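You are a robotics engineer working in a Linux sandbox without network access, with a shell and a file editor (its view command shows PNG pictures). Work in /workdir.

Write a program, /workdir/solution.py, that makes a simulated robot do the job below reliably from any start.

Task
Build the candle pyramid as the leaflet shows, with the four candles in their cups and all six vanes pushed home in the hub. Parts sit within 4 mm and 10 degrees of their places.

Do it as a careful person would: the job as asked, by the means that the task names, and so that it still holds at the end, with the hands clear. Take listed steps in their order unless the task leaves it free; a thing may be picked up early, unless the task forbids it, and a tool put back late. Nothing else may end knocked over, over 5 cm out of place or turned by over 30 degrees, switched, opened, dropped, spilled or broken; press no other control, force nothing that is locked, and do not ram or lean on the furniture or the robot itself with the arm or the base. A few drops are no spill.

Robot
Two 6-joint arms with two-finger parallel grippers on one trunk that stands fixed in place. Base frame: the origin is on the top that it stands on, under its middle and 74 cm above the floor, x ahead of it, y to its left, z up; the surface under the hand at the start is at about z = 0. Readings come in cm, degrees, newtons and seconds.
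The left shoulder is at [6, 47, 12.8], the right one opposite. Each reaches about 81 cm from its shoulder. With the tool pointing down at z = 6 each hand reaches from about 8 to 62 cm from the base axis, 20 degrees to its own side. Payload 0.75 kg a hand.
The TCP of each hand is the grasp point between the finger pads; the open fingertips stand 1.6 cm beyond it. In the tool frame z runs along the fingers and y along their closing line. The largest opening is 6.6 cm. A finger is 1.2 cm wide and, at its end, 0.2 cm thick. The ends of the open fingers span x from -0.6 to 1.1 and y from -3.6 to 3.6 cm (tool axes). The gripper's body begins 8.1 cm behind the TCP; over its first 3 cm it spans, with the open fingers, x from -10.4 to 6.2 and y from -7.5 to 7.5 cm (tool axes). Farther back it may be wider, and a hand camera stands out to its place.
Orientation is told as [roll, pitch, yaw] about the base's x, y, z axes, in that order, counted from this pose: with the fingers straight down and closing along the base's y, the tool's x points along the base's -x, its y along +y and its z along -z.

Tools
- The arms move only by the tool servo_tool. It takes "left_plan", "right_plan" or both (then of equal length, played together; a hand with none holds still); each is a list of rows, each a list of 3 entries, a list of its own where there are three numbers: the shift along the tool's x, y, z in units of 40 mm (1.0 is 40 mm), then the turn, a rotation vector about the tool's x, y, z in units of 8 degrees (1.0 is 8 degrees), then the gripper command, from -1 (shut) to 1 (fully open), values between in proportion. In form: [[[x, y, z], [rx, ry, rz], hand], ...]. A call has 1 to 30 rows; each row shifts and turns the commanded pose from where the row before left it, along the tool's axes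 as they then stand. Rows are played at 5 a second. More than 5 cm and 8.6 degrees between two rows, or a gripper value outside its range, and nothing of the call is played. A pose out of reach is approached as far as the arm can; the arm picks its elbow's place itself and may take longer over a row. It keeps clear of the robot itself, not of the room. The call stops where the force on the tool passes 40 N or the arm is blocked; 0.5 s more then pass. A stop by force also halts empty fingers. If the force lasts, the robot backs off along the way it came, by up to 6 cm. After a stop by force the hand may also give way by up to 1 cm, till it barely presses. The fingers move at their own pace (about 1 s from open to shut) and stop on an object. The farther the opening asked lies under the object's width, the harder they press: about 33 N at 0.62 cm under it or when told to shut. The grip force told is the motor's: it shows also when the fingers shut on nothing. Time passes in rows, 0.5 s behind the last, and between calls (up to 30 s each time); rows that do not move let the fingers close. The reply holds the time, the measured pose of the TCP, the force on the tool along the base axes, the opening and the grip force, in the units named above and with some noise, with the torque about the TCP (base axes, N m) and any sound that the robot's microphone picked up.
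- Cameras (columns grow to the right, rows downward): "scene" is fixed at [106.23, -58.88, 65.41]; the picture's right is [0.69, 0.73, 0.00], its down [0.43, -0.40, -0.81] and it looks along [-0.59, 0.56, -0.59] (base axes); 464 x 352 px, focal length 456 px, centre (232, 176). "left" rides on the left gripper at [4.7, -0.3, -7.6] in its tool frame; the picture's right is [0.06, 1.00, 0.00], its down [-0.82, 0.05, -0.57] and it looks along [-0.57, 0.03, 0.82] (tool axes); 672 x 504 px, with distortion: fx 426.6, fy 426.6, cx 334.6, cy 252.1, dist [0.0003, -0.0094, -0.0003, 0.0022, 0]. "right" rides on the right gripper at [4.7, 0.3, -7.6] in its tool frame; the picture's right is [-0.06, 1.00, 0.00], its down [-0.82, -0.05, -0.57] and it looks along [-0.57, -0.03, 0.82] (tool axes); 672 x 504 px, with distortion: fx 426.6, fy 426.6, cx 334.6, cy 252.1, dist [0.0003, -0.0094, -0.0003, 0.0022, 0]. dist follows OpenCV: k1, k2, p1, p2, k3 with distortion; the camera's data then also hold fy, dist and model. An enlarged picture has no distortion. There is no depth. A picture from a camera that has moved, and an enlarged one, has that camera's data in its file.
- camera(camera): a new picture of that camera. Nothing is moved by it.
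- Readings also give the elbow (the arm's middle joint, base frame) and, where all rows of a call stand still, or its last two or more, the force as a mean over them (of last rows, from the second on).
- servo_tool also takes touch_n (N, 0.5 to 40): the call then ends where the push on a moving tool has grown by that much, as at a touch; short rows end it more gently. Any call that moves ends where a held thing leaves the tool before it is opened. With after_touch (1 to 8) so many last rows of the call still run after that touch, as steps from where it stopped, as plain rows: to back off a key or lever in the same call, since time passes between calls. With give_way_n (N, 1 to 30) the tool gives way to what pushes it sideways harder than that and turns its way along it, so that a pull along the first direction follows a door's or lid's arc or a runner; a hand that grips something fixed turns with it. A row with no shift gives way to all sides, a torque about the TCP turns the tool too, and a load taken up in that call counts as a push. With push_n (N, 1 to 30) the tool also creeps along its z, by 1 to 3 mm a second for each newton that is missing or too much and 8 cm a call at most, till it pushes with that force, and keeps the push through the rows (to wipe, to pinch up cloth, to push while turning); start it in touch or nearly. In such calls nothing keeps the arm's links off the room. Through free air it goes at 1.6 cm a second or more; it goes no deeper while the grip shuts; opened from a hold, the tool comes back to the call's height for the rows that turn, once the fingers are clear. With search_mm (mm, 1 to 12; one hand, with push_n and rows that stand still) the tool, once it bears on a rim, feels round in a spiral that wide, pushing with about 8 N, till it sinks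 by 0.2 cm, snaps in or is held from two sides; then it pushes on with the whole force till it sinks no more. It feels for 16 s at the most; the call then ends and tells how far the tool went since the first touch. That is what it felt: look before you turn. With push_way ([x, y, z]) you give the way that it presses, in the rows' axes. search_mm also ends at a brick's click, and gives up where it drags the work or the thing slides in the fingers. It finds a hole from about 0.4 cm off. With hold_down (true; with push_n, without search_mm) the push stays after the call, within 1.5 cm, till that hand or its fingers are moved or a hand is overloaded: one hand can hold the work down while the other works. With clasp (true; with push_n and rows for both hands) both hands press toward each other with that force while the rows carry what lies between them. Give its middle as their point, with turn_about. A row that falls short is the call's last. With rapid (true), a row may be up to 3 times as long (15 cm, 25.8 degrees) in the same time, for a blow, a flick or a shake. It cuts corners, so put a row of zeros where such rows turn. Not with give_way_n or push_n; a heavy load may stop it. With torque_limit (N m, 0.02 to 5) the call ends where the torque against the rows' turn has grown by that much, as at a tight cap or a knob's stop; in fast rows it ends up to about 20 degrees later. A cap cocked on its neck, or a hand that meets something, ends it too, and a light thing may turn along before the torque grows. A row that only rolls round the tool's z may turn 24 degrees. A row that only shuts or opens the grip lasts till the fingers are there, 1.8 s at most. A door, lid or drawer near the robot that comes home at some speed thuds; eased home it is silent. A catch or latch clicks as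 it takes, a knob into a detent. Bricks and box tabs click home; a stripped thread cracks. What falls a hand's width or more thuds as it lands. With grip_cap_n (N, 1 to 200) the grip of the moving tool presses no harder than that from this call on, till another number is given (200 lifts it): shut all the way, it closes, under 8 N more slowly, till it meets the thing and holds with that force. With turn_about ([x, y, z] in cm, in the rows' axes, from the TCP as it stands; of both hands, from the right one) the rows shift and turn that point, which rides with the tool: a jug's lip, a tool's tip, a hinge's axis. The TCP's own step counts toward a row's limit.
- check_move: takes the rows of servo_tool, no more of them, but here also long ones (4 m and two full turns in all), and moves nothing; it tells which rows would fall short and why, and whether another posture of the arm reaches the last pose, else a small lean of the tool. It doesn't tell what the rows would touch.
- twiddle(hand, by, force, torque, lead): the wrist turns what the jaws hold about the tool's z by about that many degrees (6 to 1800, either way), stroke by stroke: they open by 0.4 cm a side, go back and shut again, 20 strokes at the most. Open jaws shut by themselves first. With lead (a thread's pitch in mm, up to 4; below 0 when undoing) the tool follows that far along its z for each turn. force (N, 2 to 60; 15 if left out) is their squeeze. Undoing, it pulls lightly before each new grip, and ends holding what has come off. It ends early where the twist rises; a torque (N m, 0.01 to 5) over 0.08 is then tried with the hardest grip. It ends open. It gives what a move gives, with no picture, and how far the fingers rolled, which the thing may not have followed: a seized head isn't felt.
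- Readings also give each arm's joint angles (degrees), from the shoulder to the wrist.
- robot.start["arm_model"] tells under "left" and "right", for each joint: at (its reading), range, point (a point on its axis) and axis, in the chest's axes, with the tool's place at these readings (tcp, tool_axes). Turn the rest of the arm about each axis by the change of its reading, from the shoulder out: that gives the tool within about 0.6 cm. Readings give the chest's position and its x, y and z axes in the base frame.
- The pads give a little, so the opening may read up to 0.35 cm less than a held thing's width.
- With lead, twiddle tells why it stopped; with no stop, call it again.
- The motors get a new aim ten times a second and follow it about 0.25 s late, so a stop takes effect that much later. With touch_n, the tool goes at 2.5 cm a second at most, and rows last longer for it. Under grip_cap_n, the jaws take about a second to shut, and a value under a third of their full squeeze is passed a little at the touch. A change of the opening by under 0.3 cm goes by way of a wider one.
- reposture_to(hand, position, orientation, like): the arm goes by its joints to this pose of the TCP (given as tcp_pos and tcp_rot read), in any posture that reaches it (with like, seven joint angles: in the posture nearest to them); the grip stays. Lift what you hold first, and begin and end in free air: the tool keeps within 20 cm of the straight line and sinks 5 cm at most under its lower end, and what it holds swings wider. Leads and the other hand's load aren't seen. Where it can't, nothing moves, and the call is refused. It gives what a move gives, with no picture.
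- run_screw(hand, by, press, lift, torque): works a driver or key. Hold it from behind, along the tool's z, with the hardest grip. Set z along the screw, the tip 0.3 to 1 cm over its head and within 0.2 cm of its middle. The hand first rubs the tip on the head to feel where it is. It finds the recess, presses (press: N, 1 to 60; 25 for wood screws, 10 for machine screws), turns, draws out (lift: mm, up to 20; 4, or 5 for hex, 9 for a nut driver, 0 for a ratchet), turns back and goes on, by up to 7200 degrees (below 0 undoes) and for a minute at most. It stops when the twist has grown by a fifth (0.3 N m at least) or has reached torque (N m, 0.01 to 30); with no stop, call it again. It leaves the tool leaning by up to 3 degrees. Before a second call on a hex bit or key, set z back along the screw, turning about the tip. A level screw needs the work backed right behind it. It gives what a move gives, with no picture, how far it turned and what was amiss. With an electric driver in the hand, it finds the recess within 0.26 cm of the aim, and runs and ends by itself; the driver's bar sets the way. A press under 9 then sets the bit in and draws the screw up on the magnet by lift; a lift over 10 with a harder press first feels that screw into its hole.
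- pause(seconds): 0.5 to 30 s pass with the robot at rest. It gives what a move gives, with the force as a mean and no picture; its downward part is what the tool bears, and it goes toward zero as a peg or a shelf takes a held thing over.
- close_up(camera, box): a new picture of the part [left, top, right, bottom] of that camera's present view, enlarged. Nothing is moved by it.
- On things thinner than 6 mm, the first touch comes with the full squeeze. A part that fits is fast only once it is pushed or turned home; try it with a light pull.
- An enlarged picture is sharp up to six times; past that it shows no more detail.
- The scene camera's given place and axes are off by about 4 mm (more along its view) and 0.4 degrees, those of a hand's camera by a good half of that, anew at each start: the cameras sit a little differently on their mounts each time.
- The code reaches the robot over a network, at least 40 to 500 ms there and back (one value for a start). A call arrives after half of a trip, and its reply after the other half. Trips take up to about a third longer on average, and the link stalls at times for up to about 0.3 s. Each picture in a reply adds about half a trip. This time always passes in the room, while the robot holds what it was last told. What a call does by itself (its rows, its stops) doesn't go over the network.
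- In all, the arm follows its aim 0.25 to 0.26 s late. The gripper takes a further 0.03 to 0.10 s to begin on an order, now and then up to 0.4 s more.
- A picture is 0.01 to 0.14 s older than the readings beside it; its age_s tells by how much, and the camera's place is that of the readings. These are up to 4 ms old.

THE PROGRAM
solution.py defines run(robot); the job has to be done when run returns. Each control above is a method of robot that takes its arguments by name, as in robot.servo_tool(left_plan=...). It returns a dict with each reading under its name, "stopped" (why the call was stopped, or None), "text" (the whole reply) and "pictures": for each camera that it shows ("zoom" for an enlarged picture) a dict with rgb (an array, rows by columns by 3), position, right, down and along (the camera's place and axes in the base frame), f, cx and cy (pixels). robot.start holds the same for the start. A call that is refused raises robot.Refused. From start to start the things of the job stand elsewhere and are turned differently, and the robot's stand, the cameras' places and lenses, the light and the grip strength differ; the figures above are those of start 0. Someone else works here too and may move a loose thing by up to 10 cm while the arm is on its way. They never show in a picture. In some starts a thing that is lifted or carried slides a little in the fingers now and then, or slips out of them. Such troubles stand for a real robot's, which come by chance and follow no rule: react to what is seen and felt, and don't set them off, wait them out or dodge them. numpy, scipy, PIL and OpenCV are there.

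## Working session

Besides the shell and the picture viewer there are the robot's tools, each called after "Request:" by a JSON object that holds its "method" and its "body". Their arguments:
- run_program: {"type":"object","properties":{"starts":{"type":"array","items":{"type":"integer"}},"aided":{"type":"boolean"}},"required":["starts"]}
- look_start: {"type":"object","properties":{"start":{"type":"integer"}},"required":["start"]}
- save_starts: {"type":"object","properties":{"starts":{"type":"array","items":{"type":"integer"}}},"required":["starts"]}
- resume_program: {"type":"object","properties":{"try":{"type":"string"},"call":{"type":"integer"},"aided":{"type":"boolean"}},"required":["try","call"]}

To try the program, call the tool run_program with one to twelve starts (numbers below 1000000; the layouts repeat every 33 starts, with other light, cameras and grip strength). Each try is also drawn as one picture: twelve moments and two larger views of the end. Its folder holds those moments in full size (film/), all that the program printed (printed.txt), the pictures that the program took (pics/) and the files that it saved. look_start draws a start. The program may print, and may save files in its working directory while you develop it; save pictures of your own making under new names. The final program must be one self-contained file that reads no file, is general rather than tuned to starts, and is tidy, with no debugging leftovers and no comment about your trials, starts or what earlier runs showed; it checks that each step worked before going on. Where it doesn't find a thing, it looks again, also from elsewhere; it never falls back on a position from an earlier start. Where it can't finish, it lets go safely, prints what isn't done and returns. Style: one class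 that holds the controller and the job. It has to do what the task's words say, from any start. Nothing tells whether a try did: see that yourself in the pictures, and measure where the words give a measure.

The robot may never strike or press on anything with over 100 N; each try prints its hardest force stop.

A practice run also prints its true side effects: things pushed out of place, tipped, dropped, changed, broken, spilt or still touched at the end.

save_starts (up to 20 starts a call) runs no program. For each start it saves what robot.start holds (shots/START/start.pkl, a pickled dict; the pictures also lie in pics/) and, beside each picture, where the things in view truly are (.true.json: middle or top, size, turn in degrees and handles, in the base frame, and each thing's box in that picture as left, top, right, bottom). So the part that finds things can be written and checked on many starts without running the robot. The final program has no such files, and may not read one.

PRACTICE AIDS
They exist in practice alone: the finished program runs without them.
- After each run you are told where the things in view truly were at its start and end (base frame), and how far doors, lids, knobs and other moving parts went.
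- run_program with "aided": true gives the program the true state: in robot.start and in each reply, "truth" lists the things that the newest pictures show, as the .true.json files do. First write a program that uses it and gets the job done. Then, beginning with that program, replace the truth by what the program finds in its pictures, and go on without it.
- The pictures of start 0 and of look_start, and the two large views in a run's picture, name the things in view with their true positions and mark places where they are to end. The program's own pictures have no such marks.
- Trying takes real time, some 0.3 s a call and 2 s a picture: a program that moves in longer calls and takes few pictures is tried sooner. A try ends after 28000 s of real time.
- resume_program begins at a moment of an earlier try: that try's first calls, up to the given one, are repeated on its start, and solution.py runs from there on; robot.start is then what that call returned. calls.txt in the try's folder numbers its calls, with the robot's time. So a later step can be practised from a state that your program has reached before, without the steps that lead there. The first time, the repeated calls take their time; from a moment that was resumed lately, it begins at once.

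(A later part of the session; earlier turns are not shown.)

```bash
cd /workdir; wc src/*.py; cat src/a_geom.py src/a_kin.py
```

```text
  235  1323 10263 src/a_geom.py
   83   630  4018 src/a_kin.py
  276  1999 14123 src/a_parts.py
  190  1344  9783 src/b_view.py
  197  1312 10100 src/c_fit.py
  156   910  8213 src/d_state.py
  219  1489 12657 src/e_look.py
  185  1326 11137 src/f_plan.py
 1541 10333 80294 total
"""Builds the candle pyramid of the leaflet with two soft arms and three cameras.

Lengths are in cm, angles in degrees unless a name says otherwise. A pose is a 4 x 4 matrix.
"""
import heapq
from functools import lru_cache
from types import SimpleNamespace

import cv2
import numpy as np

cv2.setNumThreads(1)
norm = np.linalg.norm
EX, EY, EZ = np.eye(3)


class Record(SimpleNamespace):
    """Named values, told apart by identity."""
    __eq__, __ne__, __hash__ = object.__eq__, object.__ne__, object.__hash__


# ---------------------------------------------------------------- poses

def turn(axis, degrees):
    return cv2.Rodrigues(np.asarray(axis, float) * np.radians(degrees))[0]


def pose(rotation=None, place=(0, 0, 0)):
    T = np.eye(4)
    if rotation is not None:
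        T[:3, :3] = rotation
    T[:3, 3] = place
    return T


def shift(x=0., y=0., z=0.):
    return pose(None, (x, y, z))


def spin(axis, degrees):
    return pose(turn(axis, degrees))


def inverse(T):
    return pose(T[:3, :3].T, -T[:3, :3].T @ T[:3, 3])


def carry(T, points):
    return np.asarray(points, float) @ T[:3, :3].T + T[:3, 3]


def rotation_vector(R):
    """In radians."""
    return cv2.Rodrigues(np.ascontiguousarray(R[:3, :3]))[0].ravel()


def nudge(twist):
    """The pose of a small shift (cm) and turn (radians)."""
    return pose(cv2.Rodrigues(np.asarray(twist[3:], float))[0], twist[:3])


def unit(v):
    return v / np.maximum(norm(v, axis=-1, keepdims=True), 1e-12)


def cross(a, b):
    return a[..., [1, 2, 0]] * b[..., [2, 0, 1]] - a[..., [2, 0, 1]] * b[..., [1, 2, 0]]


def twists(T):
    """Maps a small shift and turn in T's own axes to a twist about the base's origin."""
    R = T[:3, :3]
    A = np.zeros((6, 6))
    A[:3, :3] = A[3:, 3:] = R
    A[:3, 3:] = cross(T[:3, 3], R.T).T
    return A


def spread(shifts, turns):
    """The covariance of shifts and turns with these standard deviations."""
    return np.diag(np.r_[np.broadcast_to(shifts, 3), np.radians(np.broadcast_to(turns, 3))] ** 2)


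def angle_between(a, b):
    return float(np.degrees(np.arccos(np.clip(unit(a) @ unit(b), -1, 1))))


def heading(v):
    return float(np.degrees(np.arctan2(v[1], v[0])))


def wrap(degrees, period=360.):
    return (degrees + period / 2) % period - period / 2


def aim(azimuth, pitch, roll=0.):
    """Tool axes for fingers that point to this azimuth, this far below level; at roll 0 the camera is below."""
    return turn(EZ, azimuth) @ turn(EY, 90 + pitch) @ turn(EZ, roll)


# ---------------------------------------------------------------- solids

PALE, RED, BRASS, WAX, DARK, WHITE, GREEN, BLACK, BOARD = range(9)
UNSEEN = -1


def loft(rings, material, at=None, creases=True, caps=(True, True), turned=False):
    """A solid through a stack of counter-clockwise rings: its edges, faces, convex slices and bounding box."""
    rings, at = np.asarray(rings, float), np.eye(4) if at is None else at
    low, high = rings.min((0, 1)), rings.max((0, 1))
    half = (high - low) / 2
    box = inverse(at @ shift(*(low + half))), np.r_[0, 0, half[2], half[0]] if turned else np.r_[half, 0]
    rings = carry(at, rings)
    count, sides = rings.shape[:2]
    following = np.roll(rings, -1, 1)
    walls = cross(following[1:] - rings[:-1], rings[1:] - following[:-1])
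    areas = norm(walls, axis=2) / 2
    walls = unit(walls)
    ups = unit(cross(rings, following).sum(1))
    around = np.concatenate([np.tile(-ups[:1, None], (1, sides, 1)), walls, np.tile(ups[-1:, None], (1, sides, 1))])
    used = slice(0 if caps[0] else 1, count if caps[1] else count - 1)
    edges = np.concatenate([
        np.stack([rings, following, around[:-1], around[1:]], 2)[used].reshape(-1, 4, 3),
        np.stack([rings[:-1], rings[1:], np.roll(walls, 1, 1), walls], 2).transpose(1, 0, 2, 3).reshape(-1, 4, 3)])
    sharp = creases & ((edges[:, 2] * edges[:, 3]).sum(1) < 0.83)
    faces = [(np.stack([rings[:-1], following[:-1], following[1:], rings[1:]], 2).reshape(-1, 4, 3),
              walls.reshape(-1, 3), areas.ravel())]
    for end, sign in ((0, -1), (-1, 1)):
        if caps[end]:
            middle = np.tile(rings[end].mean(0), (sides, 1))
            faces.append((np.stack([rings[end], following[end], middle, middle], 1), np.tile(sign * ups[end], (sides, 1)),
                          norm(cross(rings[end] - middle, following[end] - middle), axis=1) / 2))
    slices = []
    for k in range(count - 1):
        if (rings[k + 1].mean(0) - rings[k].mean(0)) @ ups[k] > 0.02:
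            pick = np.linspace(0, sides, 12, endpoint=False).astype(int)
            normals = np.concatenate([walls[k, pick], [-ups[k], ups[k + 1]]])
            through = np.concatenate([rings[k, pick], [rings[k, 0], rings[k + 1, 0]]])
            corners = rings[k:k + 2].reshape(-1, 3)
            slices.append((normals, (normals * through).sum(1), corners.mean(0),
                           norm(corners - corners.mean(0), axis=1).max()))
    return Record(edges=edges, sharp=sharp, faces=[np.concatenate(f) for f in zip(*faces)], slices=slices,
                  material=material, corners=rings.reshape(-1, 3), box=box)


def lathe(profile, material, at=None, sides=24, **options):
    """A turned solid; the profile's (radius, height) pairs run up its outside and down into a bore."""
    angles = np.arange(sides) * 2 * np.pi / sides
    rings = np.array([np.stack([r * np.cos(angles), r * np.sin(angles), np.full(sides, z)], 1) for r, z in profile])
    return loft(rings, material, at, turned=True, **options)


def rectangle(x0, x1, y0, y1, z):
    return [(x0, y0, z), (x1, y0, z), (x1, y1, z), (x0, y1, z)]


def block(xs, ys, zs, material, at=None, bevel=0.):
    if bevel:
        (x0, x1), (y0, y1), b = xs, ys, bevel
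        rings = [[(x0 + b + i, y0 + i, z), (x1 - b - i, y0 + i, z), (x1 - i, y0 + b + i, z), (x1 - i, y1 - b - i, z),
                  (x1 - b - i, y1 - i, z), (x0 + b + i, y1 - i, z), (x0 + i, y1 - b - i, z), (x0 + i, y0 + b + i, z)]
                 for z, i in ((zs[0], b), (zs[0] + b, 0), (zs[1] - b, 0), (zs[1], b))]
    else:
        rings = [rectangle(*xs, *ys, z) for z in zs]
    return loft(rings, material, at, creases=not bevel)


def bore(profile, at=None, sides=24):
    """The rims of a hole in a face, from its mouth inward."""
    (r, z), (_, depth) = profile[0], profile[-1]
    solid = lathe([(r + .05, z)] + profile + [(profile[-1][0], depth - .1)], UNSEEN, at, sides, caps=(False, False))
    rims = len(profile) * sides
    solid.edges, solid.sharp = solid.edges[:rims], np.ones(rims, bool)
    return solid


def shape(solids, dots=260):
    """Joins solids into a model: edges to fit, coloured dots on its skin, slices that hide things."""
    quads, normals, areas = (np.concatenate([s.faces[k] for s in solids]) for k in range(3))
    materials = np.concatenate([np.full(len(s.faces[2]), s.material) for s in solids])
    share = areas * (materials != UNSEEN) * np.where(np.isin(materials, (RED, GREEN)), 3, 1)
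    random = np.random.default_rng(0)
    pick = np.searchsorted(np.cumsum(share), (np.arange(dots) + .5) / dots * share.sum())
    a, b = random.uniform(.12, .88, (2, dots, 1))
    q = quads[pick]
    slices = [np.array(column) for column in zip(*[piece for s in solids for piece in s.slices])]
    corners = np.concatenate([s.corners for s in solids])
    middle = (corners.min(0) + corners.max(0)) / 2
    frames, sizes = (np.array(column) for column in zip(*[s.box for s in solids if s.material != UNSEEN]))
    return Record(edges=np.concatenate([s.edges for s in solids]), sharp=np.concatenate([s.sharp for s in solids]),
                  edge_material=np.concatenate([np.full(len(s.edges), s.material) for s in solids]),
                  dots=(q[:, 0] * (1 - a) + q[:, 1] * a) * (1 - b * b) + (q[:, 3] * (1 - a) + q[:, 2] * a) * b * b,
                  dot_normals=normals[pick], dot_material=materials[pick], corners=corners,
                  planes=slices[0], levels=slices[1], centres=slices[2], radii=slices[3],
                  box_frames=frames, box_sizes=sizes, middle=middle, radius=norm(corners - middle, axis=1).max())


def joined(placed):
    """One model to fit, made of (model, pose) pairs."""
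    def both(points, normals):
        return [np.concatenate([carry(T, points(m)) for m, T in placed]),
                np.concatenate([normals(m) @ T[:3, :3].T for m, T in placed])]
    model = gather_slices(placed, everything=True)
    model.edges = np.concatenate(both(lambda m: m.edges[:, :2], lambda m: m.edges[:, 2:]), 1)
    model.dots, model.dot_normals = both(lambda m: m.dots, lambda m: m.dot_normals)
    for name in ('sharp', 'edge_material', 'dot_material'):
        setattr(model, name, np.concatenate([getattr(m, name) for m, _ in placed]))
    model.corners = np.concatenate([carry(T, m.corners) for m, T in placed])
    model.middle = model.corners.mean(0)
    model.radius = norm(model.corners - model.middle, axis=1).max()
    return model


def boxes(placed):
    """The rounded boxes that bound (model, pose) pairs."""
    frames = np.concatenate([m.box_frames @ inverse(T) for m, T in placed])
    sizes = np.concatenate([m.box_sizes for m, _ in placed])
    middles = -np.einsum('nji,nj->ni', frames[:, :3, :3], frames[:, :3, 3])
    halves = np.einsum('nji,nj->ni', np.abs(frames[:, :3, :3]), sizes[:, :3] + sizes[:, 3:] * (1, 1, 0))
    return Record(frames=frames, sizes=sizes, lows=middles - halves, highs=middles + halves)


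def box_distances(frames, sizes, points):
    """How far each point is from each rounded box; below zero inside it."""
    local = np.abs(frames[:, :3, :3] @ points.T + frames[:, :3, 3:]) - sizes[:, :3, None]
    x, y, z = local[:, 0], local[:, 1], local[:, 2]
    flat = np.sqrt(np.maximum(x, 0) ** 2 + np.maximum(y, 0) ** 2) + np.minimum(np.maximum(x, y), 0) - sizes[:, 3:]
    return np.sqrt(np.maximum(flat, 0) ** 2 + np.maximum(z, 0) ** 2) + np.minimum(np.maximum(flat, z), 0)


def distances(bounds, points, far=5.):
    """How far each point is from the nearest box, up to far."""
    low, high = points.min(0) - far, points.max(0) + far
    near = ((bounds.lows < high) & (bounds.highs > low)).all(1)
    return box_distances(bounds.frames[near], bounds.sizes[near], points).min(0, initial=far)


# ---------------------------------------------------------------- the arm's joints

UPPER_ARM, ELBOW_OFFSET, FOREARM, HAND_LENGTH = 30., 5.955, 30., 19.97
JOINT_LOW = np.array([-130, -70, 23, -140, 12, -168.])
JOINT_HIGH = np.array([130, 66, 150, 140, 120, 168.])
JOINT_COMFORT = np.array([10, 8, 25, 20, 22, 12.])
STIFFNESS = np.array([43, 175, 200, 10, 40, 10.])  # N m for a radian
FRICTION = np.array([.18, .72, .43, .2, .2, .26])  # how far a moving joint trails its command
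SAG = np.array([0, 1, .3, 0, .15, 0])
JOINT_AXES = (2, 1, 1, 2, 1, 2)
JOINT_OFFSETS = np.array([(0, 0, 0), (0, 0, 0), (ELBOW_OFFSET, 0, UPPER_ARM), (0, 0, FOREARM), (0, 0, 0), (0, 0, 0)])


def joint_frames(shoulder, q):
    """The frames after each of the six joints and the tool's, for one posture or a stack of them."""
    q = np.radians(q)
    frames, T = [], shift(*shoulder)
    for k, (axis, offset) in enumerate(zip(JOINT_AXES, JOINT_OFFSETS)):
        a, b = (axis + 1) % 3, (axis + 2) % 3
        step = np.tile(shift(*offset), q.shape[:-1] + (1, 1))
        step[..., a, a] = step[..., b, b] = np.cos(q[..., k])
        step[..., b, a] = np.sin(q[..., k])
        step[..., a, b] = -step[..., b, a]
        T = T @ step
        frames.append(T)
    return frames + [T @ shift(z=HAND_LENGTH)]


def tool_pose(shoulder, q):
    return joint_frames(shoulder, q)[-1]


def joint_twists(frames):
    """The tool's twist for one radian of each joint, as columns."""
    axes = np.array([T[:3, axis] for T, axis in zip(frames, JOINT_AXES)])
    return np.concatenate([cross(np.array([T[:3, 3] for T in frames[:6]]), axes), axes], 1).T


def joint_angles(shoulder, T):
    """The joints for one tool pose or a stack of them, elbow up and wrist bent down; NaN out of reach."""
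    x, y, z = np.moveaxis(T[..., :3, 3] - HAND_LENGTH * T[..., :3, 2] - shoulder, -1, 0)
    upper, reach = np.hypot(UPPER_ARM, ELBOW_OFFSET), np.sqrt(x * x + y * y + z * z)
    reach = np.where((reach > 12) & (reach < upper + FOREARM), reach, np.nan)
    lean = np.arctan2(ELBOW_OFFSET, UPPER_ARM)
    waist = np.arctan2(y, x)
    lift = np.arctan2(np.hypot(x, y), z) - lean - np.arccos((reach ** 2 + upper ** 2 - FOREARM ** 2) / (2 * upper * reach))
    elbow = lean + np.arccos((reach ** 2 - upper ** 2 - FOREARM ** 2) / (2 * upper * FOREARM))
    c1, s1, c2, s2 = (f(angle)[..., None] for angle in (waist, lift + elbow) for f in (np.cos, np.sin))
    ahead, side = c1 * T[..., 0, :3] + s1 * T[..., 1, :3], c1 * T[..., 1, :3] - s1 * T[..., 0, :3]
    under, along = c2 * ahead - s2 * T[..., 2, :3], s2 * ahead + c2 * T[..., 2, :3]
    roll, twist = np.arctan2(side[..., 2], under[..., 2]), np.arctan2(along[..., 1], -along[..., 0])
    return np.degrees(np.stack([waist, lift, elbow, roll, np.arccos(np.clip(along[..., 2], -1, 1)), twist], -1))


def strain(q):
    """How awkward postures are: near full stretch, a straight wrist or a joint's end. Infinite beyond those."""
    room = np.minimum(q - JOINT_LOW, JOINT_HIGH - q)
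    cost = (np.maximum(1 - room / JOINT_COMFORT, 0) ** 2).sum(-1) * 3 + (q[..., 3] / 90) ** 2 + (q[..., 5] / 250) ** 2
    return np.where((room > 0).all(-1), cost, np.inf)


def travel(change):
    """About how far the hand's parts go with a change of the joints."""
    return norm(np.radians(change) * (60, 60, 45, 16, 22, 12))


def read_pose(reply, hand):
    roll, pitch, yaw = reply[hand + '_tcp_rot']
    return pose(turn(EZ, yaw) @ turn(EY, pitch) @ turn(EX, roll) @ np.diag([-1., 1, -1]), reply[hand + '_tcp_pos'])


def told_turn(T):
    """Roll, pitch and yaw as the readings tell them."""
    R = T[:3, :3] @ np.diag([-1., 1, -1])
    return [heading((R[2, 2], R[2, 1])), float(np.degrees(-np.arcsin(R[2, 0]))), heading(R[:, 0])]


def read_joints(reply, hand):
    """The six joint angles, the left arm's counted the same way round as the right arm's."""
    mirror = -1 if hand == 'left' else 1
    return np.array(reply[hand + '_joint angles'], float)[[0, 1, 3, 4, 5, 6]] * [mirror, 1, 1, mirror, 1, mirror]
```

```bash
cd /workdir; cat src/a_parts.py
```

```text
# ---------------------------------------------------------------- the things of the job

BOARD_TOP, TABLE_EDGE = 1.4, 20.
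WORK_PLACE = np.array([(x, y, z) for x in (-26, 23) for y in (-50, 50) for z in (0, 8)])
POST_X, CUP_XY, POST_LENGTH, SHAFT_LENGTH, TENON = 6.2, 4.667, 13.7, 17., 1.3
CUPS = [(x * CUP_XY, y * CUP_XY) for x in (-1, 1) for y in (-1, 1)]
HOLDERS = [(-11.15, y) for y in (-36.1, -31.3, -26.5, -21.7)]
SOCKETS = [spin(EZ, 60 * k) @ shift(2.8, 0, 3.6) @ spin(EY, -8) @ spin(EX, 30) for k in range(6)]
WIDEST = 6.6
FINGER = (-.11, .85, .02, .14, 1.72), (-2.3, 2, .67, 2.67, -4)  # its x and y from..to, at its tip's z and its root's
KNUCKLE = (-2.8, 2.8), (.75, 2.7), (-6.9, -4)
PALM = [((-2.7, 3.2), (-7.5, 7.5), (-9.8, -6.9)), ((-3.3, 1.9), (-2.2, 2.2), (-14.5, -9.8)),
        ((-2.8, 2.8), (-3, 3), (-23, -14.5)), ((3.2, 6.3), (-1.2, 1.2), (-9.2, -7.1)),
        ((-10.6, -5.6), (-2.2, 2.2), (-12.3, -7.7)), ((-7, -3.3), (-1.5, 1.5), (-14.5, -11.5))]


def tube(radius, heights, mouth, hole, material, at=None):
    """An upright tube with a chamfered mouth."""
    low, high = heights
    return lathe([(radius, low), (radius, high), (mouth, high), (hole, high + hole - mouth), (hole, low)],
                 material, at, caps=(True, False))


def foot_model():
    solids = [lathe([(8.68, .2), (8.68, .5), (8.3, 1.6)], DARK, sides=64), tube(.89, (1.6, 2.6), .56, .45, BRASS)]
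    solids += [tube(1.1, (1.6, 3), .63, .52, PALE, shift(x)) for x in (-POST_X, POST_X)]
    for x, y in CUPS:
        solids += [tube(1.05, (1.65, 3), .85, .75, BRASS, shift(x, y)), bore([(1.5, 1.65)], shift(x, y))]
    return shape(solids)


def turntable_model():
    tiers = [(1.02, 2), (.6, 2.73)], [(.8, 2.73), (.5, 3.44)], [(.61, 3.44), (.18, 4.8)]
    return shape([lathe([(4, 0), (4, 1)], PALE, sides=48), lathe([(4, 1), (4, 1.4)], WHITE, sides=48),
                  tube(.89, (1.4, 4.4), .65, .45, RED)]
                 + [lathe(tier, GREEN, shift(x)) for x in (-2.8, 2.8) for tier in tiers])


def post_model():
    half = [(.48, 3.06), (.78, 4.7), (.56, 6.21)]
    turned = half + [(.85, POST_LENGTH / 2)] + [(r, POST_LENGTH - z) for r, z in half[::-1]]
    solids = [lathe(turned, PALE, creases=False, caps=(False, False))]
    for end in (np.eye(4), shift(z=POST_LENGTH) @ spin(EX, 180)):
        solids += [lathe([(.4, 0), (.5, .1), (.5, TENON)], PALE, end, creases=False),
                   block((-.79, .79), (-.79, .79), (TENON, 3.06), RED, end, bevel=.07)]
    return shape(solids)


def yoke_model():
    holes = [bore([(r, 1.2)], face @ shift(x)) for x, r in ((-POST_X, .55), (0, .44), (POST_X, .55))
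             for face in (np.eye(4), shift(z=1.2) @ spin(EX, 180))]
    return shape([block((-7.8, 7.8), (-1.2, 1.2), (0, 1.2), DARK)] + holes)


def shaft_model():
    return shape([lathe([(.34, 0), (.4, .06), (.4, SHAFT_LENGTH - .06), (.34, SHAFT_LENGTH)], BRASS, creases=False)])


def candle_model():
    return shape([lathe([(.66, 0), (.69, .1), (.69, 5.53), (.46, 5.8)], WAX)])


def hub_model():
    solids = [lathe([(1.04, 0), (1.04, 2.5)], BRASS), lathe([(1.4, 2.5), (1.4, 3.7), (.75, 4)], PALE),
              lathe([(.78, 4), (.52, 4.35), (.8, 5.22), (.17, 6)], RED, creases=False)]
    for socket in SOCKETS:
        mouth = loft([rectangle(-.43 - k, .43 + k, -.63 - k, .63 + k, z) for k, z in ((.05, 0), (0, 0), (0, -.1))],
                     UNSEEN, socket @ spin(EY, 90), caps=(False, False))
        mouth.edges, mouth.sharp = mouth.edges[:4], np.ones(4, bool)
        solids += [block((-1.7, 0), (-.78, .78), (-.58, .58), PALE, socket), mouth]
    return shape(solids)


def vane_model():
    side = [(1.6, -.6), (4, -1.5), (7, -1.5), (7.48, -1.3), (7.68, -.82)]
    outline = side + [(x, -y) for x, y in side[::-1]]
    return shape([block((-TENON, 0), (-.5, .5), (-.3, .3), PALE), block((0, 1.6), (-.7, .7), (-.7, .7), RED, bevel=.085),
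                  loft([[(x, y, z) for x, y in outline] for z in (-.1, .1)], PALE)])


def board_model():
    """The board with its candle holders and the shaft's cradles; the origin is on the table under its middle."""
    solids = [block((-16.5, 16.5), (-41, 41), (0, BOARD_TOP), BOARD)]
    solids[0].slices = []  # it hides next to nothing, and so cannot hide a part that is guessed too low
    solids += [tube(1.17, (BOARD_TOP, 2.35), .82, .78, PALE, shift(*at)) for at in HOLDERS]
    solids += [block((-5.45, -2.85), (y - .5, y + .5), (BOARD_TOP, 2.6), PALE) for y in (-33.3, -20.9)]
    return shape(solids)


def stand_model():
    """The leaflet's stand; the origin is under the middle of its lower edge."""
    return shape([block((-.4, 0), (-20.5, 20.5), (0, 31.5), WHITE, spin(EY, -35))])


def finger_solids(gap):
    return [loft([rectangle(x0, x1, *sorted((side * (y0 + gap / 2), side * (y1 + gap / 2))), z)
                  for x0, x1, y0, y1, z in FINGER[::-1]], BLACK, creases=False, caps=(False, True)) for side in (-1, 1)]


@lru_cache(8)
def fingers_model(gap):
    return shape(finger_solids(gap), dots=100)


@lru_cache(32)
def gripper_model(gap):
    """Fingers, knuckles and palm, with the cameras on both sides of it."""
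    knuckles = [(KNUCKLE[0], sorted(side * np.add(KNUCKLE[1], gap / 2)), KNUCKLE[2]) for side in (-1, 1)]
    return shape(finger_solids(gap) + [block(*box, BLACK) for box in knuckles + PALM], dots=1)


TABLE_MODEL = shape([block((-90, TABLE_EDGE + 3), (-90, 90), (-10, 0), PALE)], dots=1)  # in the board's axes
UPPER_ARM_MODEL = shape([block((-3, 3), (-4.5, 4.5), (-4, UPPER_ARM + 3), BLACK)], dots=1)
FOREARM_MODEL = shape([block((-3.2, 3.2), (-3.2, 3.2), (-FOREARM - 3, 2), BLACK)], dots=1)


def skin(corners, spacing):
    """Points all over the hull of eight corners, which are given as a 2 x 2 x 2 x 3 array."""
    counts = [int(norm(np.diff(corners, axis=axis), axis=-1).max() / spacing) + 2 for axis in range(3)]
    weights = [np.linspace((1, 0), (0, 1), count) for count in counts]
    points = np.einsum('ai,bj,ck,ijkx->abcx', *weights, corners)
    outer = np.ones(counts, bool)
    outer[1:-1, 1:-1, 1:-1] = False
    return points[outer]


def box_skin(xs, ys, zs, spacing):
    return skin(np.stack(np.meshgrid(xs, ys, zs, indexing='ij'), -1), spacing)


def finger_skin(near, far, spacing):
    """Points on the finger at positive y, between two distances from its tip."""
    tip, root = np.array(FINGER)
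    sections = [tip + (root - tip) * distance / (tip[4] - root[4]) for distance in (near, far)]
    return skin(np.array([[[(s[i], s[2 + j], s[4]) for s in sections] for j in (0, 1)] for i in (0, 1)]), spacing)


# Points that stand for the gripper when it is checked against other things, and the room that each of them wants.
FINGER_POINTS = np.concatenate([finger_skin(0, 2.2, .6), finger_skin(2.9, 5.7, 1.2), box_skin(*KNUCKLE, 1.9)])
PALM_POINTS = np.concatenate([box_skin(*box, 2.3) for box in PALM])
HAND_ROOM = np.r_[np.tile(np.interp(FINGER_POINTS[:, 2], (-4, 0), (.25, .06)), 2), np.full(len(PALM_POINTS), .4)]


def inner_balls(xs, ys, zs):
    """A few balls (middle, radius) inside a box, grown by the room that the palm wants."""
    radius = min(high - low for low, high in (xs, ys, zs)) / 2
    steps = [np.linspace(low + radius, high - radius, int((high - low) / radius / 2 + .7)) for low, high in (xs, ys, zs)]
    return np.stack(np.meshgrid(*steps, radius + .35), -1).reshape(-1, 4)


HAND_BALLS = np.concatenate([inner_balls(*box) for box in PALM] + [[(x, 0, 1.72, -.05) for x in FINGER[0][:2]]])


def outline_points(model):
    return np.concatenate([model.corners[::len(model.corners) // 60 + 1], model.dots[::3]])


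def hand_points(gap):
    finger = FINGER_POINTS + (0, gap / 2, 0)
    return np.concatenate([finger, finger * (1, -1, 1), PALM_POINTS])


def kind(name, count, model, material, mark, mark_size, rests, period):
    """A kind of part: how to spot it (a mark of some material), how it usually lies, and what turn about the
    vertical brings it onto itself then."""
    return Record(name=name, count=count, model=model, material=material, mark=np.array(mark, float),
                  mark_size=mark_size, rests=rests, period=period)


UPRIGHT, LYING = np.eye(3), turn(EY, 90)
FOOT = kind('foot', 1, foot_model(), DARK, (0, 0, 1.6), 13, [UPRIGHT], 180)
TURNTABLE = kind('turntable', 1, turntable_model(), RED, (0, 0, 3.2), 1.9, [UPRIGHT], 180)
POST = kind('post', 2, post_model(), RED, (0, 0, 2.2), 1.8, [LYING], 360)
YOKE = kind('yoke', 1, yoke_model(), DARK, (0, 0, .6), 2.4, [turn(EX, a) for a in (0, 30, -30, 90)], 180)
SHAFT = kind('shaft', 1, shaft_model(), BRASS, (0, 0, SHAFT_LENGTH / 2), 1.2, [LYING], 180)
CANDLE = kind('candle', 4, candle_model(), WAX, (0, 0, 3.4), 2.2, [UPRIGHT], 1)
HUB = kind('hub', 1, hub_model(), RED, (0, 0, 5), 1.5, [UPRIGHT], 60)
VANE = kind('vane', 6, vane_model(), RED, (.8, 0, 0), 1.6, [UPRIGHT], 360)
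KINDS = FOOT, TURNTABLE, POST, YOKE, SHAFT, CANDLE, HUB, VANE

# Where the board holds parts ready, in its axes.
STORES = {'post': [shift(x, -24.75, BOARD_TOP + .8) @ spin(EX, 90) for x in (1.85, 6.85)],
          'shaft': [shift(-4.15, -18.6, 2.6) @ spin(EX, 90)],
          'candle': [shift(x, y, BOARD_TOP) for x, y in HOLDERS]}


def ground_under(points):
    """The height of the board or the table under points that are given in the board's axes."""
    return BOARD_TOP * ((np.abs(points[..., 0]) < 16.5) & (np.abs(points[..., 1]) < 41))


def can_lie(model, R):
    """Whether a thing that is turned so is near enough to lying flat or standing upright."""
    offsets = model.middle - model.corners
    stands = abs(R[2, 2]) > .97 and model.radius < 9 * np.ptp(offsets[:, 0]) / 4
    return stands or (offsets @ R[2, :3]).max() < 1.6 * offsets.max(0).min() + 1.2


def resting_poses(sort, eye, ray, R):
    """Poses (board's axes) at which a part that is turned by R lies on the board or the table, its mark on a ray."""
    poses, mark = [], R @ sort.mark
    for level in (BOARD_TOP, 0):
        T = pose(R, eye + ray * (level + mark[2] - (sort.model.corners @ R[2]).min() - eye[2]) / ray[2] - mark)
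        middle = carry(T, sort.model.middle)
        if middle[0] < TABLE_EDGE + 3 and level in ground_under(middle + [(1.2, 1.2, 0), (-1.2, -1.2, 0)]):
            poses.append(T)
    return poses


def grounded(model, T, eye):
    """The place along the line of sight at which a thing with this pose (board's axes) rests on what is under it."""
    points, ray = carry(T, np.concatenate([model.corners[::3], model.dots])), unit(T[:3, 3] - eye)
    moves = np.arange(-3, 3, .1)[:, None] * ray
    sunk = (ground_under(points + moves[:, None]) - points[:, 2] - moves[:, 2:] > .1).mean(1) > .01
    return T[:3, 3] + moves[np.argmax(sunk) - 1 if sunk.any() and not sunk[0] else len(moves) // 2]


def grip_rows(middle, width, face=np.eye(3), cost=0., angles=range(0, 360, 10), flips=(0, 180), depths=(1.5, 1., .52),
              skew=0., roll=0.):
    """Tool poses in a part's axes, before the fingers shut and after, with widths, openings and costs.

    The fingers shut along face's y and reach past middle by a depth. At a skew or a roll they turn the part."""
    variants = [(spin(EY, angle) @ spin(EZ, flip) @ shift(.09 * depth - .37, 0, depth - 1.72), room, cost + dear + tight)
                for angle in angles for flip in flips for depth, dear in zip(depths, (0, .15, .5))
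                for room, tight in ((.55, 0), (.25, .7))]
    tools, rooms, costs = (np.array(column) for column in zip(*variants))
    across = width / np.cos(np.radians(skew)) + 1.8 * np.tan(np.radians(abs(skew))) + abs(roll) / 50
    return (pose(face, middle) @ spin(EZ, skew) @ spin(EX, roll) @ tools, pose(face, middle) @ tools,
            np.full(len(tools), width), np.minimum(across + 2 * rooms, WIDEST), costs + (abs(skew) + abs(roll)) / 8)


def grip_table(seating, others=()):
    """Grips that are firm enough to seat a part, and others that only serve to move it."""
    columns = [np.concatenate(column) for column in zip(*seating, *others)]
    seats = np.arange(len(columns[0])) < sum(len(rows[0]) for rows in seating)
    return Record(**dict(zip(('poses', 'held', 'widths', 'gaps', 'costs'), columns)), seats=seats)


def round_grips(height, width, cost=0.):
    return [grip_rows((0, 0, height), width, turn(EZ, angle), cost) for angle in range(0, 180, 10)]


def spins(step):
    return np.array([spin(EZ, angle) for angle in range(0, 360, step)])


def end_for_end(length, turns):
    return np.concatenate([turns, turns @ shift(z=length) @ spin(EX, 180)])


def yoke_grips():
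    def rows(x, face, width, **options):
        return grip_rows((x, 0, .6), width, turn(EX, face), abs(x) / 4, depths=(.6, .12, -.25), **options)
    skews = [sign * angle for angle in (10, 18, 26, 33, 40, 47) for sign in (-1, 1)]
    return grip_table([rows(x, 0, 2.4, angles=range(180, 270, 5), skew=skew) for x in (-2, 0, 2) for skew in [0] + skews[:4]],
                      [rows(x, face, width, angles=range(180, 265, 5), flips=(180,), skew=skew, roll=roll)
                       for x in (0, 3, 5, 6.5) for face, width in ((0, 2.4), (90, 1.2)) for skew in [0] + skews
                       for roll in (0, -12, 12)])


FINE = range(0, 360, 5)
TURNTABLE.grips = grip_table(round_grips(3.4, 1.78))
POST.grips = grip_table([grip_rows((0, 0, POST_LENGTH - 2.2), 1.58, angles=FINE)])
YOKE.grips = yoke_grips()
SHAFT.grips = grip_table([grip_rows((0, 0, SHAFT_LENGTH - 1.1), .8, angles=FINE)])
CANDLE.grips = grip_table([grip_rows((0, 0, z), 1.38, cost=cost, angles=range(180, 280, 5), depths=(1.5, .8))
                           for z, cost in ((4.4, 0), (5.1, .3))])
HUB.grips = grip_table(round_grips(5.15, 1.55) + round_grips(1.2, 2.08, .3))
VANE.grips = grip_table([grip_rows((.95, 0, 0), 1.4, turn(EX, face), angles=FINE, depths=(.5, .2)) for face in (0, 90)])

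# The turns that bring a part onto itself, which spare the tables above their copies.
TURNTABLE.alike = HUB.alike = VANE.alike = np.eye(4)[None]
POST.alike, SHAFT.alike = end_for_end(POST_LENGTH, spins(90)), end_for_end(SHAFT_LENGTH, spins(10))
YOKE.alike, CANDLE.alike = end_for_end(1.2, spins(180)), spins(6)
```

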